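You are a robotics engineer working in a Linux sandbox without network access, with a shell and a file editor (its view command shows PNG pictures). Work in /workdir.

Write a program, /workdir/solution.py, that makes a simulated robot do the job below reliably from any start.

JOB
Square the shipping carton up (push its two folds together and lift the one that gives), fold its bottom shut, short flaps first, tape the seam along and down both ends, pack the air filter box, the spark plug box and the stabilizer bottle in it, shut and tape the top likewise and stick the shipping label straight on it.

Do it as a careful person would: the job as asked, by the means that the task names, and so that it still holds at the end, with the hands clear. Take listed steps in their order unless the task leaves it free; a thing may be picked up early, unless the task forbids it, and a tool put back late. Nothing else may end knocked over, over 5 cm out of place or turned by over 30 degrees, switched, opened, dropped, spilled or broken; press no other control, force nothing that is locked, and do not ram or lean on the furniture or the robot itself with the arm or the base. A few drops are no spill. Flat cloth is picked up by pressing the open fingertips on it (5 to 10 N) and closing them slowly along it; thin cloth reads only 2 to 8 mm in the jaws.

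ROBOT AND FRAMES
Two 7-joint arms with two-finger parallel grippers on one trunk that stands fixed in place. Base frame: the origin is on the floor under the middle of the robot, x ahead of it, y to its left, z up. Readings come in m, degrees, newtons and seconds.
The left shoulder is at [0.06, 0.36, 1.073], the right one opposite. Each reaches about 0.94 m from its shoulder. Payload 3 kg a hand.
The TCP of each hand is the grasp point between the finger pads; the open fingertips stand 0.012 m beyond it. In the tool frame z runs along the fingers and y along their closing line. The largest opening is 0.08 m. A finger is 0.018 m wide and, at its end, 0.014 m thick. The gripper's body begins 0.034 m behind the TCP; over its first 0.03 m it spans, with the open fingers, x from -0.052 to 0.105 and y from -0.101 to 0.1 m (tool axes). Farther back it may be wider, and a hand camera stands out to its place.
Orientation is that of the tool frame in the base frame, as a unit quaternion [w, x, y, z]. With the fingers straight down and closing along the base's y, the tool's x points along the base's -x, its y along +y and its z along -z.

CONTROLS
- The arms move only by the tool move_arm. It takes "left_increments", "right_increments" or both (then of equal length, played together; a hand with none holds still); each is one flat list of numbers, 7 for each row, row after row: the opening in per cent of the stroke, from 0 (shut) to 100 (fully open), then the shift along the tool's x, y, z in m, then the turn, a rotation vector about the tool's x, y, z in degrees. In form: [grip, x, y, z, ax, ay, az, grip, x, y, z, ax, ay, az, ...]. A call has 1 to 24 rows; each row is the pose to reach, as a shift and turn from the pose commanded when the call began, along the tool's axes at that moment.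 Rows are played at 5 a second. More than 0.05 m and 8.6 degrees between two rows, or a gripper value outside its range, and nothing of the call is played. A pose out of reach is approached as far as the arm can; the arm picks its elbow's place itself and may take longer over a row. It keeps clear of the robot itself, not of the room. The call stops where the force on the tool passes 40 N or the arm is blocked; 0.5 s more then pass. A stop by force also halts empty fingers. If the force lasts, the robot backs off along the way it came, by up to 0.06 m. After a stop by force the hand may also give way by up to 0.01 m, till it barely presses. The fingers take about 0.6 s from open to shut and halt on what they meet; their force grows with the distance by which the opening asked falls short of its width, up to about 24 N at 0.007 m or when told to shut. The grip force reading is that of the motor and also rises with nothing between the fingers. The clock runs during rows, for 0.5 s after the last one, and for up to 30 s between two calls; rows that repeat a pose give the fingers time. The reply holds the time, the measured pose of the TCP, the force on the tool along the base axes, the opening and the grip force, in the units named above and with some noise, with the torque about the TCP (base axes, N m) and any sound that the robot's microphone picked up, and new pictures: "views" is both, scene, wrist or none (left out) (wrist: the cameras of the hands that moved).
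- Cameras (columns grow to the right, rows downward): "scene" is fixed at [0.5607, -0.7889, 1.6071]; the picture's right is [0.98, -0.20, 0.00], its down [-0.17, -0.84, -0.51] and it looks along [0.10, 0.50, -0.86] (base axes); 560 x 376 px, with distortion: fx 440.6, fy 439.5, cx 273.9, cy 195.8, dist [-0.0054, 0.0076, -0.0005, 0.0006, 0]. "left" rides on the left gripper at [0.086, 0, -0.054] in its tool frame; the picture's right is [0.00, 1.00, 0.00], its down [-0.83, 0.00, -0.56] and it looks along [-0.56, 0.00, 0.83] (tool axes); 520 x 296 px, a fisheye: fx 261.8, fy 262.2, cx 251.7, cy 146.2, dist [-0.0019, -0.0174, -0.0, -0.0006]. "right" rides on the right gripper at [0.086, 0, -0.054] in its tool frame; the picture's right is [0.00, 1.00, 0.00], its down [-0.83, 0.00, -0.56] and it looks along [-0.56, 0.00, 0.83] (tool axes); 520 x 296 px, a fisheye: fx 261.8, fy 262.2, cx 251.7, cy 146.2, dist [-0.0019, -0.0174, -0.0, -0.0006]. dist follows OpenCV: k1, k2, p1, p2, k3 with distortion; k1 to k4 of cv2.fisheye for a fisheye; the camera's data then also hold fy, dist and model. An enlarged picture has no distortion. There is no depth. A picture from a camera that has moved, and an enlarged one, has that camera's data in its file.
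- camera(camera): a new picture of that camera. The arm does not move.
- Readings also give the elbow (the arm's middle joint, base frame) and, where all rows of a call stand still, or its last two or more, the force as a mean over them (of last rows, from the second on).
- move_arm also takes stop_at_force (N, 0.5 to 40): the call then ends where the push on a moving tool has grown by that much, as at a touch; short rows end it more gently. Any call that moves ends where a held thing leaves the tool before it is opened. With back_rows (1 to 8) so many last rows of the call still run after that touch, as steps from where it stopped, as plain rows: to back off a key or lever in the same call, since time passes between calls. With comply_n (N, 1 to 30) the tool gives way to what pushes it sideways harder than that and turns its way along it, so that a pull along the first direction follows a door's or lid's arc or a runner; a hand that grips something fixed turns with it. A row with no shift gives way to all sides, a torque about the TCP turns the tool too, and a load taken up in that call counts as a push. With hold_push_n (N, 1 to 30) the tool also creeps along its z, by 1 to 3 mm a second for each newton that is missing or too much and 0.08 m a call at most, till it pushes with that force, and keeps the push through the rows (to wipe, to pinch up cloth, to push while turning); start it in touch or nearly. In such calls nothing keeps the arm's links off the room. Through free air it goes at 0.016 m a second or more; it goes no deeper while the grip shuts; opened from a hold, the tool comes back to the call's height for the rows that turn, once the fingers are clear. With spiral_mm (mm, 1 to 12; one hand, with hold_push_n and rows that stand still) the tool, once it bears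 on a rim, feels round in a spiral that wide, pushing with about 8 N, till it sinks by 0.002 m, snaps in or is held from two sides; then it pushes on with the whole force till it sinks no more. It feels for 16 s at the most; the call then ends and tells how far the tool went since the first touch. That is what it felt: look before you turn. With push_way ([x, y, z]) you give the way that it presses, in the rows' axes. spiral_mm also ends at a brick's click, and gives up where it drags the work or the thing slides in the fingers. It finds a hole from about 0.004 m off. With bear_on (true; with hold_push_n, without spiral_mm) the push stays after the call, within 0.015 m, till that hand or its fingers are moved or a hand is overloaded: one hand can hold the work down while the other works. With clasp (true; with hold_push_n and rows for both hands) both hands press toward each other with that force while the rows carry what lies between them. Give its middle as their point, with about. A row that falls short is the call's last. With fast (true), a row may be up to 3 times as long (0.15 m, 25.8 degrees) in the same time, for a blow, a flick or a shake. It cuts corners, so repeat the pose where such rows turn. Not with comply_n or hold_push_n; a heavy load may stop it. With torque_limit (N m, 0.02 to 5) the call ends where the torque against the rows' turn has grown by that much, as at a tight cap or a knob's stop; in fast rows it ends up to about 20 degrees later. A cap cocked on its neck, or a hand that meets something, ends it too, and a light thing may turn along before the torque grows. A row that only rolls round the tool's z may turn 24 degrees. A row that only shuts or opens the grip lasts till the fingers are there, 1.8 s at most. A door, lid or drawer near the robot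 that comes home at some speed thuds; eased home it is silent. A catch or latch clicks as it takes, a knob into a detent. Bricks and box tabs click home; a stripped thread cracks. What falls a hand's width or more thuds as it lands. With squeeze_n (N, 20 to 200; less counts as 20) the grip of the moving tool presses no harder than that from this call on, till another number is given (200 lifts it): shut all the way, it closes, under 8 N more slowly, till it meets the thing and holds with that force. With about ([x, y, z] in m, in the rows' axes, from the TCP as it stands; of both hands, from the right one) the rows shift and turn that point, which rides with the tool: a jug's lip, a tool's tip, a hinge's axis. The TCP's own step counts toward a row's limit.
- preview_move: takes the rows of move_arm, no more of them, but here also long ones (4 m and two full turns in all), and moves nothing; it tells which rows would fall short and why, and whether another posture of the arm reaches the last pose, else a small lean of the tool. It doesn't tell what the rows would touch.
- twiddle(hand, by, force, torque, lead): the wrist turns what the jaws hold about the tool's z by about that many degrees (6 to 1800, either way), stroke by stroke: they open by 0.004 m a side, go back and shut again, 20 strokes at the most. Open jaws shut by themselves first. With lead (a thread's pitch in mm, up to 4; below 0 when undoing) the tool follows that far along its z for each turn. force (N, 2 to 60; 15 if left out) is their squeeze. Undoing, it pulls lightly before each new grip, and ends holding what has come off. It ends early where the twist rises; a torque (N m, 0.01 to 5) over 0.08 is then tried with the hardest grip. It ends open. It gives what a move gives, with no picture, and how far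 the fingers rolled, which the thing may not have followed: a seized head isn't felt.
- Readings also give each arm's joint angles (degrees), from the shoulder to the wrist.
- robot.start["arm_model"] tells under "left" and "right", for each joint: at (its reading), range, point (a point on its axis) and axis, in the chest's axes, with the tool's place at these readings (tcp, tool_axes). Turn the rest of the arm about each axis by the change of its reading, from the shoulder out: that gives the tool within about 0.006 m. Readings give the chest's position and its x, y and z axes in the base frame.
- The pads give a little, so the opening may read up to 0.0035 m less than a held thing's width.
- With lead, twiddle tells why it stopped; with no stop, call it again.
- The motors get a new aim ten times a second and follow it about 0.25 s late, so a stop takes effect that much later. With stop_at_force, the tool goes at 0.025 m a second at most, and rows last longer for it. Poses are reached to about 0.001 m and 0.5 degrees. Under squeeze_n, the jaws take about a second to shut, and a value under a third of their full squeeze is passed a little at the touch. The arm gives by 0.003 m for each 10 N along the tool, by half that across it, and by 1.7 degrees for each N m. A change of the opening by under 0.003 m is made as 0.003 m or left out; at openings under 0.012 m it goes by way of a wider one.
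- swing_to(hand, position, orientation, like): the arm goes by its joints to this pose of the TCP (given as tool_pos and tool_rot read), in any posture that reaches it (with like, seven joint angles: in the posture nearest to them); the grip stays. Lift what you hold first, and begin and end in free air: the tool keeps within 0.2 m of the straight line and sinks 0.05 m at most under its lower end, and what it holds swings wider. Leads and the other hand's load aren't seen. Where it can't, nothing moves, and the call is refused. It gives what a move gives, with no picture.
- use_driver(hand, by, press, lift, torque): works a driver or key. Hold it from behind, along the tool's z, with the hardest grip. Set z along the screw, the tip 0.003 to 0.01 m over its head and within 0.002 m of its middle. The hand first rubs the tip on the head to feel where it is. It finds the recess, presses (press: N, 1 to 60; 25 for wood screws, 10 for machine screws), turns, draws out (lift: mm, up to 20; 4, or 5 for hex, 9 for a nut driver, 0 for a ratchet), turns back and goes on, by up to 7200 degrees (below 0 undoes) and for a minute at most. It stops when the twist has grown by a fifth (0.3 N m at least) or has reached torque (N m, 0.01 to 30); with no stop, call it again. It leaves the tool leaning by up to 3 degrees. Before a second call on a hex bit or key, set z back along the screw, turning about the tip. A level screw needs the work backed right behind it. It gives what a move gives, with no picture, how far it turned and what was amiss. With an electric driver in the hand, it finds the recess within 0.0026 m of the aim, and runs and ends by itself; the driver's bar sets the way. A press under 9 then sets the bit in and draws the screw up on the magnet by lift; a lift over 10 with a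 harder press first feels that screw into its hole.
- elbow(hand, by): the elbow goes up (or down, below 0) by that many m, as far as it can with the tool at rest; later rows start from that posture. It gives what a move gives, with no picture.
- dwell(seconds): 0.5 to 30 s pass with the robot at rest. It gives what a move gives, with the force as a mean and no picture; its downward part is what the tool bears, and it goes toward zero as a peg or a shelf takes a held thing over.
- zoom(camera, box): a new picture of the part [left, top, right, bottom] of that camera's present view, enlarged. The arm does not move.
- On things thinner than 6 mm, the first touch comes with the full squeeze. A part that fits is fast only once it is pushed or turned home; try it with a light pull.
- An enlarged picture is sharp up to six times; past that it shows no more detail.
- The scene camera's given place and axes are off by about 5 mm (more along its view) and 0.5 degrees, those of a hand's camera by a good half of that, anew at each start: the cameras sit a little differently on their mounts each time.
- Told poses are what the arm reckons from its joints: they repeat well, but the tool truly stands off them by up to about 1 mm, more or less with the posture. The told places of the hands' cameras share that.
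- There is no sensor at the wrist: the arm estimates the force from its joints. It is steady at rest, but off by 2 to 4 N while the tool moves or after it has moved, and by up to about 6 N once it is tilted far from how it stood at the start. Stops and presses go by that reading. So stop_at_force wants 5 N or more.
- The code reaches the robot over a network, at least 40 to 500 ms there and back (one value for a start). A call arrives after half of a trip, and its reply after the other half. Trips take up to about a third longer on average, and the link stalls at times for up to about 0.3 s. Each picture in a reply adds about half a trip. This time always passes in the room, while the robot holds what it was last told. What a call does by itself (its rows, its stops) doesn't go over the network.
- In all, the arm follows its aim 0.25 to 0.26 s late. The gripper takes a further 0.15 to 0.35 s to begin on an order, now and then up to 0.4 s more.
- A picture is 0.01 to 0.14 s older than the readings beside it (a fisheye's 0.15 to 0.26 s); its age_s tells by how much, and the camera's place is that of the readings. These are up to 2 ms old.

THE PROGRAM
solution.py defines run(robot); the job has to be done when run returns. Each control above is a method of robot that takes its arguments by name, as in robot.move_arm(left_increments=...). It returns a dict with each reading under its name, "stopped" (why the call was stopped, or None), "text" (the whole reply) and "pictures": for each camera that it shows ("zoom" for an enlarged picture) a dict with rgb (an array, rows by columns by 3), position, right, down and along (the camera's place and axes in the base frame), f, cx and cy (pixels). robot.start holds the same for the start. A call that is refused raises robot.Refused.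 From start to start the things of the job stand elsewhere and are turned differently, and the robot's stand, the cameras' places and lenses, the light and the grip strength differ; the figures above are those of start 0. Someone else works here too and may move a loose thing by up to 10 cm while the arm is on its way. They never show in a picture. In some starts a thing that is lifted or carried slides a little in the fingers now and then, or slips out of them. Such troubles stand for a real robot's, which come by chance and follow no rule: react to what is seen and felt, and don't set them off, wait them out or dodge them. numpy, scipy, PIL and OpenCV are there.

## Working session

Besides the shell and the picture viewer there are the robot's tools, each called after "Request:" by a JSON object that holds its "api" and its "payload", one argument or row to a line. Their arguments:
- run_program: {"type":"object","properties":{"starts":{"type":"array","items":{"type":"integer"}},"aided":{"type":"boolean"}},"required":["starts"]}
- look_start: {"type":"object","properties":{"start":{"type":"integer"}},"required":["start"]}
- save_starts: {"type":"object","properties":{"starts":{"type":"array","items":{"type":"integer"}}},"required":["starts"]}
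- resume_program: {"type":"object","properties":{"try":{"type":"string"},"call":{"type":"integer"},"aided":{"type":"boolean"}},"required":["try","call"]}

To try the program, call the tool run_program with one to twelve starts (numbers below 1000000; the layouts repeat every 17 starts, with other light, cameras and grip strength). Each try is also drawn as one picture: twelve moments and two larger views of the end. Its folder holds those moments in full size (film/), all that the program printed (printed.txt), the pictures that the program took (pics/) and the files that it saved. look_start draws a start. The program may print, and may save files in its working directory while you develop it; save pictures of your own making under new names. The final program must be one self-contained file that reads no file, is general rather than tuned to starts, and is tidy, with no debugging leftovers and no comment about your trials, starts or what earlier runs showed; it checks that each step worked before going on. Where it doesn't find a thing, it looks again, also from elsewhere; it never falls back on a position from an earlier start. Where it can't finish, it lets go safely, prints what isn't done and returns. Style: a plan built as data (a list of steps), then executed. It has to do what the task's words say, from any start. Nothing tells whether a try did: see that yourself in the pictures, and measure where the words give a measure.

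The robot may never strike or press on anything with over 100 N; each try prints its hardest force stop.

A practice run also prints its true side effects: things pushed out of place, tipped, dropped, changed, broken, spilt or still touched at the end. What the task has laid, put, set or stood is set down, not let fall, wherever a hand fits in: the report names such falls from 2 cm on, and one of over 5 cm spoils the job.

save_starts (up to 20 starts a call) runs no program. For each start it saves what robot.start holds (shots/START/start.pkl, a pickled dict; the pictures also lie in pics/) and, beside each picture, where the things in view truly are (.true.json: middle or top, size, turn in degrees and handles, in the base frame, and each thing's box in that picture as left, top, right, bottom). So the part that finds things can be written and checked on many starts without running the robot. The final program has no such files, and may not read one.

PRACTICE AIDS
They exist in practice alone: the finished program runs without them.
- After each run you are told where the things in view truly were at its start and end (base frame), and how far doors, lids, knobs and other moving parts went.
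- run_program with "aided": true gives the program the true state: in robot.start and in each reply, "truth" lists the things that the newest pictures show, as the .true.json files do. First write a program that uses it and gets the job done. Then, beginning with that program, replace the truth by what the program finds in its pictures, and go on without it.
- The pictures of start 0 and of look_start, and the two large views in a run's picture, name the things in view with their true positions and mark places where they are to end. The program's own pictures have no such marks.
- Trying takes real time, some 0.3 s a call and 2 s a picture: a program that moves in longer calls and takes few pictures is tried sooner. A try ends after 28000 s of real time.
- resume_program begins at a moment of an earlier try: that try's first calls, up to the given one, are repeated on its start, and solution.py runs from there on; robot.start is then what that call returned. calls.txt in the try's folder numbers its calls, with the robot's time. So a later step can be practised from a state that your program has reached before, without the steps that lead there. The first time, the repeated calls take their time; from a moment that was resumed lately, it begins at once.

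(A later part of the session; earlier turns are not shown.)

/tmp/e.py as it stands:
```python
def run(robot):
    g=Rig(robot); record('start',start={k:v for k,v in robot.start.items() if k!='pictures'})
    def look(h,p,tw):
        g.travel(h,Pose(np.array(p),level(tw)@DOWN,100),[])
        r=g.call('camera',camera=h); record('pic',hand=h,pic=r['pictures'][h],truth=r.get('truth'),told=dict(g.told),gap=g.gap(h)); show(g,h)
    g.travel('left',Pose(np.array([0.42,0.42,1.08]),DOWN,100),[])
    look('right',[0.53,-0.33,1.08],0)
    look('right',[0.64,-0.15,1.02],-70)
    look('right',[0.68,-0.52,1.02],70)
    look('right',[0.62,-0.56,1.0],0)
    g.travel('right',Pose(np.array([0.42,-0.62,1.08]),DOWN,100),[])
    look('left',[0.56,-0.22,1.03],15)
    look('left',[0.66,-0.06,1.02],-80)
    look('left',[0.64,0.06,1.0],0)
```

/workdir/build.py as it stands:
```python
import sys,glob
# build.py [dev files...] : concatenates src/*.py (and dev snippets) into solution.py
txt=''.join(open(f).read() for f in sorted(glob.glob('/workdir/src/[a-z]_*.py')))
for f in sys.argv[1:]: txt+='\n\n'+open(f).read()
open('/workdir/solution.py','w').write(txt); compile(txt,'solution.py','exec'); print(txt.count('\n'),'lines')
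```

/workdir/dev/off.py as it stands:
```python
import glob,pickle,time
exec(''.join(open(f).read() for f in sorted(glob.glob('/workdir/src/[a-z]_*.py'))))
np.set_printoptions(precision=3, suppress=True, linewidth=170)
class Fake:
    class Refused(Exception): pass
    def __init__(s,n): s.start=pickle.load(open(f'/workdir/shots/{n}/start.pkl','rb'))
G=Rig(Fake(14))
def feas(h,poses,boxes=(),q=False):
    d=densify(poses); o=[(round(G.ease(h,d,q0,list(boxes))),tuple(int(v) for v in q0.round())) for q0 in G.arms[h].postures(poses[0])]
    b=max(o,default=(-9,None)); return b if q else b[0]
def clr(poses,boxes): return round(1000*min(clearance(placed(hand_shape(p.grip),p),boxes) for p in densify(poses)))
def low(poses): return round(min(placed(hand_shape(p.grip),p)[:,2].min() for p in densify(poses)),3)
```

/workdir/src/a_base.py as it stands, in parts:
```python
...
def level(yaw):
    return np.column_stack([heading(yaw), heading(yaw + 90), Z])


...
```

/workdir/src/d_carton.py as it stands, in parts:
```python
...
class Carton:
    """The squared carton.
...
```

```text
truly, at the end (base frame, m): shipping carton middle [0.741, -0.221, 0.742], turned -87.0 degrees; air filter box middle [0.671, 0.218, 0.756], turned -23.0 degrees; shipping carton inside top [0.696, -0.223, 0.818], turned -87.0 degrees; spark plug box middle [0.742, -0.015, 0.753], turned -103.0 degrees; stabilizer bottle middle [0.62, -0.055, 0.779], turned -74.0 degrees; shipping label middle [0.84, 0.063, 0.815], turned -73.0 degrees; shipping carton back bottom flap middle [0.659, -0.375, 0.751], turned to 0.0 degrees (shut 90.0, open 0.0); shipping carton right bottom flap middle [0.664, -0.41, 0.744], turned to -0.0 degrees (shut 90.0, open 0.0); shipping carton front bottom flap middle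 [0.652, -0.225, 0.742], turned to 0.0 degrees (shut 90.0, open 0.0); shipping carton left bottom flap middle [0.654, -0.19, 0.748], turned to 0.0 degrees (shut 90.0, open 0.0); shipping carton back wall middle [0.747, -0.371, 0.751], turned to 178.0 degrees (shut 90.0, open 0.0); shipping carton left wall middle [0.739, -0.186, 0.748], turned to 2.0 degrees (shut 90.0, open 0.0); red tape gun middle [0.743, -0.553, 0.769], turned 16.0 degrees
truly, parts that move: shipping carton left bottom flap turns from 90 (shut) to 0 (open) degrees: 0 at the start, 0 to 0 on the way, 0 at the end; shipping carton front bottom flap turns from 90 (shut) to 0 (open) degrees: 0 at the start, 0 to 0 on the way, 0 at the end; shipping carton back bottom flap turns from 90 (shut) to 0 (open) degrees: 0 at the start, 0 to 0 on the way, 0 at the end; shipping carton right bottom flap turns from 90 (shut) to 0 (open) degrees: -0 at the start, -0 to -0 on the way, -0 at the end; shipping carton left wall turns from 90 (shut) to 0 (open) degrees: 2 at the start, 2 to 2 on the way, 2 at the end; shipping carton back wall turns from 90 (shut) to 0 (open) degrees: 178 at the start, 178 to 178 on the way, 178 at the end
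Traceback (most recent call last):
  File "solution.py", line 654, in run
    look('right',[0.53,-0.33,1.08],0)
    ~~~~^^^^^^^^^^^^^^^^^^^^^^^^^^^^^
  File "solution.py", line 652, in look
    r=g.call('camera',camera=h); record('pic',hand=h,pic=r['pictures'][h],truth=r.get('truth'),told=dict(g.told),gap=g.gap(h)); show(g,h)
                                 ~~~~~~^^^^^^^^^^^^^^^^^^^^^^^^^^^^^^^^^^^^^^^^^^^^^^^^^^^^^^^^^^^^^^^^^^^^^^^^^^^^^^^^^^^^^^^
  File "solution.py", line 645, in record
    with open('rec.pkl','ab') as f: _pk.dump(dict(tag=tag,**kw),f)
                                    ~~~~~~~~^^^^^^^^^^^^^^^^^^^^^^
_pickle.PicklingError: Can't pickle <class '<run_path>.Pose'>: import of module '<run_path>' failed

start 3: the program crashed; ended at 6 s after 3 calls; force stops 0; side effects: none; picture: runs/068_start3/film.png
truly, at the start (base frame, m): shipping carton middle [0.76, -0.18, 0.742], turned -90.0 degrees; air filter box middle [0.668, 0.095, 0.756], turned -101.0 degrees; shipping carton inside top [0.715, -0.18, 0.818], turned -90.0 degrees; spark plug box middle [0.765, 0.059, 0.753], turned 130.0 degrees; stabilizer bottle middle [0.778, 0.201, 0.779], turned 17.0 degrees; shipping label middle [0.9, 0.075, 0.815], turned -90.0 degrees; shipping carton back bottom flap middle [0.671, -0.33, 0.751], turned to 0.0 degrees (shut 90.0, open 0.0); shipping carton front bottom flap middle [0.671, -0.18, 0.742], turned to 0.0 degrees (shut 90.0, open 0.0); shipping carton left bottom flap middle [0.675, -0.145, 0.748], turned to 0.0 degrees (shut 90.0, open 0.0); shipping carton back wall middle [0.76, -0.33, 0.751], turned to 178.0 degrees (shut 90.0, open 0.0); shipping carton left wall middle [0.76, -0.145, 0.748], turned to 2.0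 degrees (shut 90.0, open 0.0); shipping carton back top flap middle [0.849, -0.33, 0.751], turned to 0.0 degrees (shut 90.0, open 0.0); shipping carton front top flap middle [0.849, -0.18, 0.742], turned to 0.0 degrees (shut 90.0, open 0.0); shipping carton left top flap middle [0.845, -0.145, 0.748], turned to 0.0 degrees (shut 90.0, open 0.0)
truly, at the end (base frame, m): shipping carton middle [0.76, -0.18, 0.742], turned -90.0 degrees; air filter box middle [0.668, 0.095, 0.756], turned -101.0 degrees; shipping carton inside top [0.715, -0.18, 0.818], turned -90.0 degrees; spark plug box middle [0.765, 0.059, 0.753], turned 130.0 degrees; stabilizer bottle middle [0.778, 0.201, 0.779], turned 17.0 degrees; shipping label middle [0.9, 0.075, 0.815], turned -90.0 degrees; shipping carton back bottom flap middle [0.671, -0.33, 0.751], turned to 0.0 degrees (shut 90.0, open 0.0); shipping carton front bottom flap middle [0.671, -0.18, 0.742], turned to 0.0 degrees (shut 90.0, open 0.0); shipping carton back wall middle [0.76, -0.33, 0.751], turned to 178.0 degrees (shut 90.0, open 0.0); shipping carton left bottom flap middle [0.675, -0.145, 0.748], turned to 0.0 degrees (shut 90.0, open 0.0); shipping carton left wall middle [0.76, -0.145, 0.748], turned to 2.0 degrees (shut 90.0, open 0.0)
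truly, parts that move: shipping carton back bottom flap turns from 90 (shut) to 0 (open) degrees: 0 at the start, 0 to 0 on the way, 0 at the end; shipping carton front bottom flap turns from 90 (shut) to 0 (open) degrees: 0 at the start, 0 to 0 on the way, 0 at the end; shipping carton left bottom flap turns from 90 (shut) to 0 (open) degrees: 0 at the start, 0 to 0 on the way, 0 at the end; shipping carton back wall turns from 90 (shut) to 0 (open) degrees: 178 at the start, 178 to 178 on the way, 178 at the end; shipping carton left wall turns from 90 (shut) to 0 (open) degrees: 2 at the start, 2 to 2 on the way, 2 at the end; shipping carton back top flap turns from 90 (shut) to 0 (open) degrees: 0 at the start, 0 to 0 on the way, 0 at the end; shipping carton front top flap turns from 90 (shut) to 0 (open) degrees: 0 at the start, 0 to 0 on the way, 0 at the end; shipping carton left top flap turns from 90 (shut) to 0 (open) degrees: 0 at the start, 0 to 0 on the way, 0 at the end
Traceback (most recent call last):
  File "solution.py", line 654, in run
    look('right',[0.53,-0.33,1.08],0)
    ~~~~^^^^^^^^^^^^^^^^^^^^^^^^^^^^^
  File "solution.py", line 652, in look
    r=g.call('camera',camera=h); record('pic',hand=h,pic=r['pictures'][h],truth=r.get('truth'),told=dict(g.told),gap=g.gap(h)); show(g,h)
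                                 ~~~~~~^^^^^^^^^^^^^^^^^^^^^^^^^^^^^^^^^^^^^^^^^^^^^^^^^^^^^^^^^^^^^^^^^^^^^^^^^^^^^^^^^^^^^^^
  File "solution.py", line 645, in record
    with open('rec.pkl','ab') as f: _pk.dump(dict(tag=tag,**kw),f)
                                    ~~~~~~~~^^^^^^^^^^^^^^^^^^^^^^
_pickle.PicklingError: Can't pickle <class '<run_path>.Pose'>: import of module '<run_path>' failed

start 4: the program crashed; ended at 8 s after 3 calls; force stops 0; side effects: none; picture: runs/068_start4/film.png
truly, at the start (base frame, m): shipping carton middle [0.713, -0.357, 0.742], turned -77.0 degrees; air filter box middle [0.696, -0.135, 0.756], turned 172.0 degrees; shipping carton inside top [0.669, -0.367, 0.818], turned -77.0 degrees; spark plug box middle [0.712, 0.063, 0.753], turned 16.0 degrees; stabilizer bottle middle [0.631, -0.03, 0.779], turned -91.0 degrees; shipping label middle [0.829, -0.072, 0.815], turned -114.0 degrees; shipping carton back bottom flap middle [0.66, -0.523, 0.751], turned to 0.0 degrees (shut 90.0, open 0.0); shipping carton front bottom flap middle [0.626, -0.377, 0.742], turned to 0.0 degrees (shut 90.0, open 0.0); shipping carton left bottom flap middle [0.622, -0.341, 0.748], turned to 0.0 degrees (shut 90.0, open 0.0); shipping carton right bottom flap middle [0.672, -0.556, 0.744], turned to -0.0 degrees (shut 90.0, open 0.0); shipping carton back wall middle [0.747, -0.503, 0.751], turned to 178.0 degrees (shut 90.0, open 0.0); shipping carton left wall middle [0.705, -0.322, 0.748], turned to 2.0 degrees (shut 90.0, open 0.0); shipping carton right wall middle [0.754, -0.537, 0.744], turned to 2.0 degrees (shut 90.0, open 0.0)
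truly, at the end (base frame, m): shipping carton middle [0.713, -0.357, 0.742], turned -77.0 degrees; air filter box middle [0.696, -0.135, 0.756], turned 172.0 degrees; shipping carton inside top [0.669, -0.367, 0.818], turned -77.0 degrees; spark plug box middle [0.712, 0.063, 0.753], turned 16.0 degrees; stabilizer bottle middle [0.631, -0.03, 0.779], turned -91.0 degrees; shipping label middle [0.829, -0.072, 0.815], turned -114.0 degrees; shipping carton left bottom flap middle [0.622, -0.341, 0.748], turned to 0.0 degrees (shut 90.0, open 0.0); shipping carton front bottom flap middle [0.626, -0.377, 0.742], turned to 0.0 degrees (shut 90.0, open 0.0); shipping carton left wall middle [0.705, -0.322, 0.748], turned to 2.0 degrees (shut 90.0, open 0.0); shipping carton back bottom flap middle [0.66, -0.523, 0.751], turned to 0.0 degrees (shut 90.0, open 0.0); shipping carton left top flap middle [0.788, -0.303, 0.748], turned to 0.0 degrees (shut 90.0, open 0.0); pawl block middle [0.69, 0.415, 0.748], turned -90.0 degrees; shipping carton right bottom flap middle [0.672, -0.556, 0.744], turned to -0.0 degrees (shut 90.0, open 0.0); shipping carton back wall middle [0.747, -0.503, 0.751], turned to 178.0 degrees (shut 90.0, open 0.0); shipping carton front top flap middle [0.799, -0.337, 0.742], turned to 0.0 degrees (shut 90.0, open 0.0)
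truly, parts that move: shipping carton back bottom flap turns from 90 (shut) to 0 (open) degrees: 0 at the start, 0 to 0 on the way, 0 at the end; shipping carton front bottom flap turns from 90 (shut) to 0 (open) degrees: 0 at the start, 0 to 0 on the way, 0 at the end; shipping carton left bottom flap turns from 90 (shut) to 0 (open) degrees: 0 at the start, 0 to 0 on the way, 0 at the end; shipping carton right bottom flap turns from 90 (shut) to 0 (open) degrees: -0 at the start, -0 to -0 on the way, -0 at the end; shipping carton back wall turns from 90 (shut) to 0 (open) degrees: 178 at the start, 178 to 178 on the way, 178 at the end; shipping carton left wall turns from 90 (shut) to 0 (open) degrees: 2 at the start, 2 to 2 on the way, 2 at the end; shipping carton right wall turns from 90 (shut) to 0 (open) degrees: 2 at the start, 2 to 2 on the way, 2 at the end; shipping carton left top flap turns from 90 (shut) to 0 (open) degrees: 0 at the start, 0 to 0 on the way, 0 at the end
Traceback (most recent call last):
  File "solution.py", line 654, in run
    look('right',[0.53,-0.33,1.08],0)
    ~~~~^^^^^^^^^^^^^^^^^^^^^^^^^^^^^
  File "solution.py", line 652, in look
    r=g.call('camera',camera=h); record('pic',hand=h,pic=r['pictures'][h],truth=r.get('truth'),told=dict(g.told),gap=g.gap(h)); show(g,h)
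                                 ~~~~~~^^^^^^^^^^^^^^^^^^^^^^^^^^^^^^^^^^^^^^^^^^^^^^^^^^^^^^^^^^^^^^^^^^^^^^^^^^^^^^^^^^^^^^^
  File "solution.py", line 645, in record
    with open('rec.pkl','ab') as f: _pk.dump(dict(tag=tag,**kw),f)
                                    ~~~~~~~~^^^^^^^^^^^^^^^^^^^^^^
_pickle.PicklingError: Can't pickle <class '<run_path>.Pose'>: import of module '<run_path>' failed

start 5: the program crashed; ended at 7 s after 3 calls; force stops 0; side effects: none; picture: runs/068_start5/film.png
truly, at the start (base frame, m): shipping carton middle [0.759, -0.254, 0.742], turned -94.0 degrees; air filter box middle [0.601, 0.07, 0.756], turned 82.0 degrees; shipping carton inside top [0.715, -0.25, 0.818], turned -94.0 degrees; spark plug box middle [0.604, -0.158, 0.753], turned -117.0 degrees; stabilizer bottle middle [0.753, 0.154, 0.779], turned 19.0 degrees; shipping label middle [0.748, 0.011, 0.815], turned -66.0 degrees; shipping carton back bottom flap middle [0.659, -0.396, 0.751], turned to 0.0 degrees (shut 90.0, open 0.0); shipping carton front bottom flap middle [0.671, -0.247, 0.742], turned to 0.0 degrees (shut 90.0, open 0.0); shipping carton left bottom flap middle [0.677, -0.212, 0.748], turned to 0.0 degrees (shut 90.0, open 0.0); shipping carton right bottom flap middle [0.66, -0.432, 0.744], turned to -0.0 degrees (shut 90.0, open 0.0); shipping carton back wall middle [0.748, -0.403, 0.751], turned to 178.0 degrees (shut 90.0, open 0.0); shipping carton left wall middle [0.762, -0.219, 0.748], turned to 2.0 degrees (shut 90.0, open 0.0); shipping carton right wall middle [0.745, -0.438, 0.744], turned to 2.0 degrees (shut 90.0, open 0.0); label feeder middle [0.772, 0.021, 0.777], turned -66.0 degrees; shipping carton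 back top flap middle [0.836, -0.41, 0.751], turned to 0.0 degrees (shut 90.0, open 0.0); shipping carton front top flap middle [0.848, -0.26, 0.742], turned to 0.0 degrees (shut 90.0, open 0.0)
truly, at the end (base frame, m): shipping carton middle [0.759, -0.254, 0.742], turned -94.0 degrees; air filter box middle [0.601, 0.07, 0.756], turned 82.0 degrees; shipping carton inside top [0.715, -0.25, 0.818], turned -94.0 degrees; spark plug box middle [0.604, -0.158, 0.753], turned -117.0 degrees; stabilizer bottle middle [0.753, 0.154, 0.779], turned 19.0 degrees; shipping label middle [0.748, 0.011, 0.815], turned -66.0 degrees; shipping carton back bottom flap middle [0.659, -0.396, 0.751], turned to 0.0 degrees (shut 90.0, open 0.0); shipping carton right bottom flap middle [0.66, -0.432, 0.744], turned to -0.0 degrees (shut 90.0, open 0.0); shipping carton front bottom flap middle [0.671, -0.247, 0.742], turned to 0.0 degrees (shut 90.0, open 0.0); shipping carton left bottom flap middle [0.677, -0.212, 0.748], turned to 0.0 degrees (shut 90.0, open 0.0); shipping carton back wall middle [0.748, -0.403, 0.751], turned to 178.0 degrees (shut 90.0, open 0.0); shipping carton right wall middle [0.745, -0.438, 0.744], turned to 2.0 degrees (shut 90.0, open 0.0); shipping carton left wall middle [0.762, -0.219, 0.748], turned to 2.0 degrees (shut 90.0, open 0.0); pawl block middle [0.69, 0.515, 0.748], turned -90.0 degrees
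truly, parts that move: shipping carton back bottom flap turns from 90 (shut) to 0 (open) degrees: 0 at the start, 0 to 0 on the way, 0 at the end; shipping carton front bottom flap turns from 90 (shut) to 0 (open) degrees: 0 at the start, 0 to 0 on the way, 0 at the end; shipping carton left bottom flap turns from 90 (shut) to 0 (open) degrees: 0 at the start, 0 to 0 on the way, 0 at the end; shipping carton right bottom flap turns from 90 (shut) to 0 (open) degrees: -0 at the start, -0 to -0 on the way, -0 at the end; shipping carton back wall turns from 90 (shut) to 0 (open) degrees: 178 at the start, 178 to 178 on the way, 178 at the end; shipping carton left wall turns from 90 (shut) to 0 (open) degrees: 2 at the start, 2 to 2 on the way, 2 at the end; shipping carton right wall turns from 90 (shut) to 0 (open) degrees: 2 at the start, 2 to 2 on the way, 2 at the end; shipping carton back top flap turns from 90 (shut) to 0 (open) degrees: 0 at the start, 0 to 0 on the way, 0 at the end
Traceback (most recent call last):
  File "solution.py", line 654, in run
    look('right',[0.53,-0.33,1.08],0)
    ~~~~^^^^^^^^^^^^^^^^^^^^^^^^^^^^^
  File "solution.py", line 652, in look
    r=g.call('camera',camera=h); record('pic',hand=h,pic=r['pictures'][h],truth=r.get('truth'),told=dict(g.told),gap=g.gap(h)); show(g,h)
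                                 ~~~~~~^^^^^^^^^^^^^^^^^^^^^^^^^^^^^^^^^^^^^^^^^^^^^^^^^^^^^^^^^^^^^^^^^^^^^^^^^^^^^^^^^^^^^^^
  File "solution.py", line 645, in record
    with open('rec.pkl','ab') as f: _pk.dump(dict(tag=tag,**kw),f)
                                    ~~~~~~~~^^^^^^^^^^^^^^^^^^^^^^
_pickle.PicklingError: Can't pickle <class '<run_path>.Pose'>: import of module '<run_path>' failed

start 6: the program crashed; ended at 7 s after 3 calls; force stops 0; side effects: none; picture: runs/068_start6/film.png
truly, at the start (base frame, m): shipping carton middle [0.748, -0.185, 0.742], turned -98.0 degrees; air filter box middle [0.638, 0.186, 0.756], turned 140.0 degrees; shipping carton inside top [0.704, -0.179, 0.818], turned -98.0 degrees; spark plug box middle [0.739, 0.068, 0.753], turned -42.0 degrees; stabilizer bottle middle [0.746, 0.226, 0.779], turned 20.0 degrees; shipping label middle [0.85, 0.075, 0.815], turned -90.0 degrees; shipping carton back bottom flap middle [0.639, -0.322, 0.751], turned to 0.0 degrees (shut 90.0, open 0.0); shipping carton front bottom flap middle [0.66, -0.173, 0.742], turned to 0.0 degrees (shut 90.0, open 0.0); shipping carton left bottom flap middle [0.669, -0.139, 0.748], turned to 0.0 degrees (shut 90.0, open 0.0); shipping carton right bottom flap middle [0.638, -0.357, 0.744], turned to -0.0 degrees (shut 90.0, open 0.0); shipping carton back wall middle [0.727, -0.334, 0.751], turned to 178.0 degrees (shut 90.0, open 0.0); shipping carton left wall middle [0.753, -0.151, 0.748], turned to 2.0 degrees (shut 90.0, open 0.0); pawl block middle [0.69, 0.565, 0.748], turned -90.0 degrees; shipping carton back top flap middle [0.815, -0.346, 0.751], turned to 0.0 degrees (shut 90.0, open 0.0); shipping carton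 left top flap middle [0.837, -0.163, 0.748], turned to 0.0 degrees (shut 90.0, open 0.0); shipping carton front top flap middle [0.836, -0.198, 0.742], turned to 0.0 degrees (shut 90.0, open 0.0)
truly, at the end (base frame, m): shipping carton middle [0.748, -0.185, 0.742], turned -98.0 degrees; air filter box middle [0.638, 0.186, 0.756], turned 140.0 degrees; shipping carton inside top [0.704, -0.179, 0.818], turned -98.0 degrees; spark plug box middle [0.739, 0.068, 0.753], turned -42.0 degrees; stabilizer bottle middle [0.746, 0.226, 0.779], turned 20.0 degrees; shipping label middle [0.85, 0.075, 0.815], turned -90.0 degrees; shipping carton back bottom flap middle [0.639, -0.322, 0.751], turned to 0.0 degrees (shut 90.0, open 0.0); shipping carton right bottom flap middle [0.638, -0.357, 0.744], turned to -0.0 degrees (shut 90.0, open 0.0); shipping carton back wall middle [0.727, -0.334, 0.751], turned to 178.0 degrees (shut 90.0, open 0.0); shipping carton front bottom flap middle [0.66, -0.173, 0.742], turned to 0.0 degrees (shut 90.0, open 0.0); shipping carton left bottom flap middle [0.669, -0.139, 0.748], turned to 0.0 degrees (shut 90.0, open 0.0); shipping carton back top flap middle [0.815, -0.346, 0.751], turned to 0.0 degrees (shut 90.0, open 0.0); shipping carton left wall middle [0.753, -0.151, 0.748], turned to 2.0 degrees (shut 90.0, open 0.0)
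truly, parts that move: shipping carton back bottom flap turns from 90 (shut) to 0 (open) degrees: 0 at the start, 0 to 0 on the way, 0 at the end; shipping carton front bottom flap turns from 90 (shut) to 0 (open) degrees: 0 at the start, 0 to 0 on the way, 0 at the end; shipping carton left bottom flap turns from 90 (shut) to 0 (open) degrees: 0 at the start, 0 to 0 on the way, 0 at the end; shipping carton right bottom flap turns from 90 (shut) to 0 (open) degrees: -0 at the start, -0 to -0 on the way, -0 at the end; shipping carton back wall turns from 90 (shut) to 0 (open) degrees: 178 at the start, 178 to 178 on the way, 178 at the end; shipping carton left wall turns from 90 (shut) to 0 (open) degrees: 2 at the start, 2 to 2 on the way, 2 at the end; shipping carton back top flap turns from 90 (shut) to 0 (open) degrees: 0 at the start, 0 to 0 on the way, 0 at the end; shipping carton left top flap turns from 90 (shut) to 0 (open) degrees: 0 at the start, 0 to 0 on the way, 0 at the end
Traceback (most recent call last):
  File "solution.py", line 654, in run
    look('right',[0.53,-0.33,1.08],0)
    ~~~~^^^^^^^^^^^^^^^^^^^^^^^^^^^^^
  File "solution.py", line 652, in look
    r=g.call('camera',camera=h); record('pic',hand=h,pic=r['pictures'][h],truth=r.get('truth'),told=dict(g.told),gap=g.gap(h)); show(g,h)
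                                 ~~~~~~^^^^^^^^^^^^^^^^^^^^^^^^^^^^^^^^^^^^^^^^^^^^^^^^^^^^^^^^^^^^^^^^^^^^^^^^^^^^^^^^^^^^^^^
  File "solution.py", line 645, in record
    with open('rec.pkl','ab') as f: _pk.dump(dict(tag=tag,**kw),f)
                                    ~~~~~~~~^^^^^^^^^^^^^^^^^^^^^^
_pickle.PicklingError: Can't pickle <class '<run_path>.Pose'>: import of module '<run_path>' failed

start 7: the program crashed; ended at 6 s after 3 calls; force stops 0; side effects: none; picture: runs/068_start7/film.png
truly, at the start (base frame, m): shipping carton middle [0.756, -0.314, 0.742], turned -94.0 degrees; air filter box middle [0.677, -0.052, 0.756], turned -168.0 degrees; shipping carton inside top [0.711, -0.311, 0.818], turned -94.0 degrees; spark plug box middle [0.717, -0.132, 0.753], turned -174.0 degrees; stabilizer bottle middle [0.655, 0.086, 0.779], turned 89.0 degrees; shipping label middle [0.876, -0.012, 0.815], turned -94.0 degrees; shipping carton left bottom flap middle [0.674, -0.273, 0.748], turned to 0.0 degrees (shut 90.0, open 0.0); shipping carton front bottom flap middle [0.667, -0.307, 0.742], turned to 0.0 degrees (shut 90.0, open 0.0); shipping carton back bottom flap middle [0.656, -0.457, 0.751], turned to 0.0 degrees (shut 90.0, open 0.0); label feeder middle [0.902, -0.014, 0.777], turned -94.0 degrees; shipping carton right bottom flap middle [0.657, -0.492, 0.744], turned to -0.0 degrees (shut 90.0, open 0.0); shipping carton left wall middle [0.758, -0.279, 0.748], turned to 2.0 degrees (shut 90.0, open 0.0)
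truly, at the end (base frame, m): shipping carton middle [0.756, -0.314, 0.742], turned -94.0 degrees; air filter box middle [0.677, -0.052, 0.756], turned -168.0 degrees; shipping carton inside top [0.711, -0.311, 0.818], turned -94.0 degrees; spark plug box middle [0.717, -0.132, 0.753], turned -174.0 degrees; stabilizer bottle middle [0.655, 0.086, 0.779], turned 89.0 degrees; shipping label middle [0.876, -0.012, 0.815], turned -94.0 degrees; shipping carton front bottom flap middle [0.667, -0.307, 0.742], turned to 0.0 degrees (shut 90.0, open 0.0); shipping carton left bottom flap middle [0.674, -0.273, 0.748], turned to 0.0 degrees (shut 90.0, open 0.0); shipping carton back bottom flap middle [0.656, -0.457, 0.751], turned to 0.0 degrees (shut 90.0, open 0.0); shipping carton right bottom flap middle [0.657, -0.492, 0.744], turned to -0.0 degrees (shut 90.0, open 0.0); shipping carton left wall middle [0.758, -0.279, 0.748], turned to 2.0 degrees (shut 90.0, open 0.0); shipping carton back wall middle [0.745, -0.464, 0.751], turned to 178.0 degrees (shut 90.0, open 0.0); pawl block middle [0.69, 0.465, 0.748], turned -90.0 degrees; shipping carton right wall middle [0.742, -0.499, 0.744], turned to 2.0 degrees (shut 90.0, open 0.0)
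truly, parts that move: shipping carton left bottom flap turns from 90 (shut) to 0 (open) degrees: 0 at the start, 0 to 0 on the way, 0 at the end; shipping carton front bottom flap turns from 90 (shut) to 0 (open) degrees: 0 at the start, 0 to 0 on the way, 0 at the end; shipping carton back bottom flap turns from 90 (shut) to 0 (open) degrees: 0 at the start, 0 to 0 on the way, 0 at the end; shipping carton right bottom flap turns from 90 (shut) to 0 (open) degrees: -0 at the start, -0 to -0 on the way, -0 at the end; shipping carton left wall turns from 90 (shut) to 0 (open) degrees: 2 at the start, 2 to 2 on the way, 2 at the end; shipping carton back wall turns from 90 (shut) to 0 (open) degrees: 178 at the start, 178 to 178 on the way, 178 at the end; shipping carton right wall turns from 90 (shut) to 0 (open) degrees: 2 at the start, 2 to 2 on the way, 2 at the end
Traceback (most recent call last):
  File "solution.py", line 654, in run
    look('right',[0.53,-0.33,1.08],0)
    ~~~~^^^^^^^^^^^^^^^^^^^^^^^^^^^^^
  File "solution.py", line 652, in look
    r=g.call('camera',camera=h); record('pic',hand=h,pic=r['pictures'][h],truth=r.get('truth'),told=dict(g.told),gap=g.gap(h)); show(g,h)
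                                 ~~~~~~^^^^^^^^^^^^^^^^^^^^^^^^^^^^^^^^^^^^^^^^^^^^^^^^^^^^^^^^^^^^^^^^^^^^^^^^^^^^^^^^^^^^^^^
  File "solution.py", line 645, in record
    with open('rec.pkl','ab') as f: _pk.dump(dict(tag=tag,**kw),f)
                                    ~~~~~~~~^^^^^^^^^^^^^^^^^^^^^^
_pickle.PicklingError: Can't pickle <class '<run_path>.Pose'>: import of module '<run_path>' failed

start 8: the program crashed; ended at 5 s after 3 calls; force stops 0; side effects: none; picture: runs/068_start8/film.png
truly, at the start (base frame, m): shipping carton middle [0.682, -0.176, 0.742], turned -83.0 degrees; air filter box middle [0.781, 0.136, 0.756], turned 147.0 degrees; shipping carton inside top [0.638, -0.182, 0.818], turned -83.0 degrees; spark plug box middle [0.687, 0.017, 0.753], turned -120.0 degrees; stabilizer bottle middle [0.896, 0.199, 0.779], turned -169.0 degrees; shipping label middle [0.902, 0.042, 0.815], turned -87.0 degrees; shipping carton back bottom flap middle [0.612, -0.336, 0.751], turned to 0.0 degrees (shut 90.0, open 0.0); shipping carton right bottom flap middle [0.62, -0.37, 0.744], turned to -0.0 degrees (shut 90.0, open 0.0); shipping carton back wall middle [0.7, -0.325, 0.751], turned to 178.0 degrees (shut 90.0, open 0.0); shipping carton right wall middle [0.704, -0.36, 0.744], turned to 2.0 degrees (shut 90.0, open 0.0); shipping carton front bottom flap middle [0.594, -0.187, 0.742], turned to 0.0 degrees (shut 90.0, open 0.0); shipping carton left bottom flap middle [0.594, -0.152, 0.748], turned to 0.0 degrees (shut 90.0, open 0.0); shipping carton back top flap middle [0.788, -0.314, 0.751], turned to 0.0 degrees (shut 90.0, open 0.0); shipping carton right top flap middle [0.789, -0.35, 0.744], turned to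 -0.0 degrees (shut 90.0, open 0.0); shipping carton left wall middle [0.678, -0.141, 0.748], turned to 2.0 degrees (shut 90.0, open 0.0)
truly, at the end (base frame, m): shipping carton middle [0.682, -0.176, 0.742], turned -83.0 degrees; air filter box middle [0.781, 0.136, 0.756], turned 147.0 degrees; shipping carton inside top [0.638, -0.182, 0.818], turned -83.0 degrees; spark plug box middle [0.687, 0.017, 0.753], turned -120.0 degrees; stabilizer bottle middle [0.896, 0.199, 0.779], turned -169.0 degrees; shipping label middle [0.902, 0.042, 0.815], turned -87.0 degrees; shipping carton back bottom flap middle [0.612, -0.336, 0.751], turned to 0.0 degrees (shut 90.0, open 0.0); shipping carton right bottom flap middle [0.62, -0.37, 0.744], turned to -0.0 degrees (shut 90.0, open 0.0); shipping carton back wall middle [0.7, -0.325, 0.751], turned to 178.0 degrees (shut 90.0, open 0.0); shipping carton front bottom flap middle [0.594, -0.187, 0.742], turned to 0.0 degrees (shut 90.0, open 0.0); shipping carton right wall middle [0.704, -0.36, 0.744], turned to 2.0 degrees (shut 90.0, open 0.0); shipping carton left bottom flap middle [0.594, -0.152, 0.748], turned to 0.0 degrees (shut 90.0, open 0.0); shipping carton left wall middle [0.678, -0.141, 0.748], turned to 2.0 degrees (shut 90.0, open 0.0); shipping carton back top flap middle [0.788, -0.314, 0.751], turned to 0.0 degrees (shut 90.0, open 0.0); shipping carton right top flap middle [0.789, -0.35, 0.744], turned to -0.0 degrees (shut 90.0, open 0.0); shipping carton front top flap middle [0.77, -0.166, 0.742], turned to 0.0 degrees (shut 90.0, open 0.0)
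truly, parts that move: shipping carton back bottom flap turns from 90 (shut) to 0 (open) degrees: 0 at the start, 0 to 0 on the way, 0 at the end; shipping carton right bottom flap turns from 90 (shut) to 0 (open) degrees: -0 at the start, -0 to -0 on the way, -0 at the end; shipping carton back wall turns from 90 (shut) to 0 (open) degrees: 178 at the start, 178 to 178 on the way, 178 at the end; shipping carton right wall turns from 90 (shut) to 0 (open) degrees: 2 at the start, 2 to 2 on the way, 2 at the end; shipping carton front bottom flap turns from 90 (shut) to 0 (open) degrees: 0 at the start, 0 to 0 on the way, 0 at the end; shipping carton left bottom flap turns from 90 (shut) to 0 (open) degrees: 0 at the start, 0 to 0 on the way, 0 at the end; shipping carton back top flap turns from 90 (shut) to 0 (open) degrees: 0 at the start, 0 to 0 on the way, 0 at the end; shipping carton right top flap turns from 90 (shut) to 0 (open) degrees: -0 at the start, -0 to -0 on the way, -0 at the end
Traceback (most recent call last):
  File "solution.py", line 654, in run
    look('right',[0.53,-0.33,1.08],0)
    ~~~~^^^^^^^^^^^^^^^^^^^^^^^^^^^^^
  File "solution.py", line 652, in look
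    r=g.call('camera',camera=h); record('pic',hand=h,pic=r['pictures'][h],truth=r.get('truth'),told=dict(g.told),gap=g.gap(h)); show(g,h)
                                 ~~~~~~^^^^^^^^^^^^^^^^^^^^^^^^^^^^^^^^^^^^^^^^^^^^^^^^^^^^^^^^^^^^^^^^^^^^^^^^^^^^^^^^^^^^^^^
  File "solution.py", line 645, in record
    with open('rec.pkl','ab') as f: _pk.dump(dict(tag=tag,**kw),f)
                                    ~~~~~~~~^^^^^^^^^^^^^^^^^^^^^^
_pickle.PicklingError: Can't pickle <class '<run_path>.Pose'>: import of module '<run_path>' failed
```

```bash
cd /workdir; ls runs | tail -10; ls -la runs/068*
```

```text
067_start14
068_start0
068_start1
068_start2
068_start3
068_start4
068_start5
068_start6
068_start7
068_start8
runs/068_start0:
total 1676
drwxr-xr-x  4 agent agent    4096 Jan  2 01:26 .
drwxr-xr-x 77 agent agent    4096 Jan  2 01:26 ..
-rw-r--r--  1 agent agent      49 Jan  1  1970 calls.txt
drwxr-xr-x  2 agent agent    4096 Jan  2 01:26 film
-rw-r--r--  1 agent agent 1189975 Jan  1  1970 film.png
drwxr-xr-x  2 agent agent    4096 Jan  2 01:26 pics
-rw-r--r--  1 agent agent     948 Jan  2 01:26 printed.txt
-rw-r--r--  1 agent agent  468441 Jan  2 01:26 rec.pkl
-rw-r--r--  1 agent agent   27882 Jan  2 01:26 solution.py

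runs/068_start1:
total 1640
drwxr-xr-x  4 agent agent    4096 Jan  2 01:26 .
drwxr-xr-x 77 agent agent    4096 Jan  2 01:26 ..
-rw-r--r--  1 agent agent      49 Jan  1  1970 calls.txt
drwxr-xr-x  2 agent agent    4096 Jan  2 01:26 film
-rw-r--r--  1 agent agent 1151556 Jan  1  1970 film.png
drwxr-xr-x  2 agent agent    4096 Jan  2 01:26 pics
-rw-r--r--  1 agent agent     948 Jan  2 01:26 printed.txt
-rw-r--r--  1 agent agent  468643 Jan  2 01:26 rec.pkl
-rw-r--r--  1 agent agent   27882 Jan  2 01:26 solution.py

runs/068_start2:
total 1652
drwxr-xr-x  4 agent agent    4096 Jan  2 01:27 .
drwxr-xr-x 77 agent agent    4096 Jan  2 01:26 ..
-rw-r--r--  1 agent agent      49 Jan  1  1970 calls.txt
drwxr-xr-x  2 agent agent    4096 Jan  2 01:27 film
-rw-r--r--  1 agent agent 1164239 Jan  1  1970 film.png
drwxr-xr-x  2 agent agent    4096 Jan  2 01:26 pics
-rw-r--r--  1 agent agent     948 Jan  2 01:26 printed.txt
-rw-r--r--  1 agent agent  468030 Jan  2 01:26 rec.pkl
-rw-r--r--  1 agent agent   27882 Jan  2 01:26 solution.py

runs/068_start3:
total 1648
drwxr-xr-x  4 agent agent    4096 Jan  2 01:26 .
drwxr-xr-x 77 agent agent    4096 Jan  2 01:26 ..
-rw-r--r--  1 agent agent      49 Jan  1  1970 calls.txt
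drwxr-xr-x  2 agent agent    4096 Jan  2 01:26 film
-rw-r--r--  1 agent agent 1162275 Jan  1  1970 film.png
drwxr-xr-x  2 agent agent    4096 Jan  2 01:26 pics
-rw-r--r--  1 agent agent     948 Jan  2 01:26 printed.txt
-rw-r--r--  1 agent agent  468323 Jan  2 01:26 rec.pkl
-rw-r--r--  1 agent agent   27882 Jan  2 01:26 solution.py

runs/068_start4:
total 1652
drwxr-xr-x  4 agent agent    4096 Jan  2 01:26 .
drwxr-xr-x 77 agent agent    4096 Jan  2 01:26 ..
-rw-r--r--  1 agent agent      49 Jan  1  1970 calls.txt
drwxr-xr-x  2 agent agent    4096 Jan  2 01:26 film
-rw-r--r--  1 agent agent 1163684 Jan  1  1970 film.png
drwxr-xr-x  2 agent agent    4096 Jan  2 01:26 pics
-rw-r--r--  1 agent agent     948 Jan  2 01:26 printed.txt
-rw-r--r--  1 agent agent  468069 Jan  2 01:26 rec.pkl
-rw-r--r--  1 agent agent   27882 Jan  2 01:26 solution.py

runs/068_start5:
total 1644
drwxr-xr-x  4 agent agent    4096 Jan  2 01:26 .
drwxr-xr-x 77 agent agent    4096 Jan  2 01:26 ..
-rw-r--r--  1 agent agent      49 Jan  1  1970 calls.txt
drwxr-xr-x  2 agent agent    4096 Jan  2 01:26 film
-rw-r--r--  1 agent agent 1157084 Jan  1  1970 film.png
drwxr-xr-x  2 agent agent    4096 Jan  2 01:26 pics
-rw-r--r--  1 agent agent     948 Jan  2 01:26 printed.txt
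-rw-r--r--  1 agent agent  468634 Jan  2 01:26 rec.pkl
-rw-r--r--  1 agent agent   27882 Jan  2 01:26 solution.py

runs/068_start6:
total 1644
drwxr-xr-x  4 agent agent    4096 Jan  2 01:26 .
drwxr-xr-x 77 agent agent    4096 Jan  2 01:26 ..
-rw-r--r--  1 agent agent      49 Jan  1  1970 calls.txt
drwxr-xr-x  2 agent agent    4096 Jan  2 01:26 film
-rw-r--r--  1 agent agent 1155820 Jan  1  1970 film.png
drwxr-xr-x  2 agent agent    4096 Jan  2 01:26 pics
-rw-r--r--  1 agent agent     948 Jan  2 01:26 printed.txt
-rw-r--r--  1 agent agent  468676 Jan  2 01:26 rec.pkl
-rw-r--r--  1 agent agent   27882 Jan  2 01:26 solution.py

runs/068_start7:
total 1656
drwxr-xr-x  4 agent agent    4096 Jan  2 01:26 .
drwxr-xr-x 77 agent agent    4096 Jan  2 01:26 ..
-rw-r--r--  1 agent agent      49 Jan  1  1970 calls.txt
drwxr-xr-x  2 agent agent    4096 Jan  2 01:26 film
-rw-r--r--  1 agent agent 1170642 Jan  1  1970 film.png
drwxr-xr-x  2 agent agent    4096 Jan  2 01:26 pics
-rw-r--r--  1 agent agent     948 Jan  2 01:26 printed.txt
-rw-r--r--  1 agent agent  467851 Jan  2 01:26 rec.pkl
-rw-r--r--  1 agent agent   27882 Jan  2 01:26 solution.py

runs/068_start8:
total 1604
drwxr-xr-x  4 agent agent    4096 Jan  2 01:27 .
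drwxr-xr-x 77 agent agent    4096 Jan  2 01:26 ..
-rw-r--r--  1 agent agent      49 Jan  1  1970 calls.txt
drwxr-xr-x  2 agent agent    4096 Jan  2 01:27 film
-rw-r--r--  1 agent agent 1118136 Jan  1  1970 film.png
drwxr-xr-x  2 agent agent    4096 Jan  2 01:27 pics
-rw-r--r--  1 agent agent     948 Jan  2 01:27 printed.txt
-rw-r--r--  1 agent agent  468520 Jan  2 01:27 rec.pkl
-rw-r--r--  1 agent agent   27882 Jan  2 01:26 solution.py
```

```bash
cd /workdir; for n in 0 1 2 3 4 5 6 7 8; do stat -c "%n %y" runs/068_start$n/rec.pkl runs/068_start$n/printed.txt | cut -c1-62 | tr '\n' ' '; echo; done
cat > dev/rec.py <<'E'
import pickle as _pk
def _plain(v):
    if isinstance(v,dict): return {k:_plain(x) for k,x in v.items()}
    if isinstance(v,(list,tuple)): return [_plain(x) for x in v]
    if v is None or isinstance(v,(str,int,float,bool,np.ndarray,np.generic)): return v
    return dict(_plain(vars(v)),_class=type(v).__name__)
def record(tag,**kw):
    with open('rec.pkl','ab') as f: f.write(_pk.dumps(_plain(dict(tag=tag,**kw))))
E
python3 build.py dev/dbg.py dev/rec.py /tmp/e.py
python3 - <<'E'
exec(open('/workdir/dev/off.py').read()); exec(open('/workdir/dev/rec.py').read())
import os; os.chdir('/tmp'); record('x',told=dict(G.told),K=Carton([0,0,0],level(0))); print(list(pickle.load(open('rec.pkl','rb')).keys())); os.remove('rec.pkl')
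E
```

```text
runs/068_start0/rec.pkl 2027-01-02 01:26:53.982326361 +0000 runs/068_start0/printed.txt 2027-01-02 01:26:53.982326361 +000 
runs/068_start1/rec.pkl 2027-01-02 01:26:41.126458275 +0000 runs/068_start1/printed.txt 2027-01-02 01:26:41.126458275 +000 
runs/068_start2/rec.pkl 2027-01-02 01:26:53.986458817 +0000 runs/068_start2/printed.txt 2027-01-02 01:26:53.986458817 +000 
runs/068_start3/rec.pkl 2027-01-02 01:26:41.910458308 +0000 runs/068_start3/printed.txt 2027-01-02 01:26:41.914458308 +000 
runs/068_start4/rec.pkl 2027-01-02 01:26:55.130458865 +0000 runs/068_start4/printed.txt 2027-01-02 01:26:55.134458866 +000 
runs/068_start5/rec.pkl 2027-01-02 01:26:41.106458274 +0000 runs/068_start5/printed.txt 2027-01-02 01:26:41.106458274 +000 
runs/068_start6/rec.pkl 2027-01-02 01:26:53.478458796 +0000 runs/068_start6/printed.txt 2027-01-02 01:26:53.478458796 +000 
runs/068_start7/rec.pkl 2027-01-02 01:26:41.554458293 +0000 runs/068_start7/printed.txt 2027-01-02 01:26:41.558458293 +000 
runs/068_start8/rec.pkl 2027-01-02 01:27:04.558459263 +0000 runs/068_start8/printed.txt 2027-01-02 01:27:04.558459263 +000 
665 lines
['tag', 'told', 'K']
```

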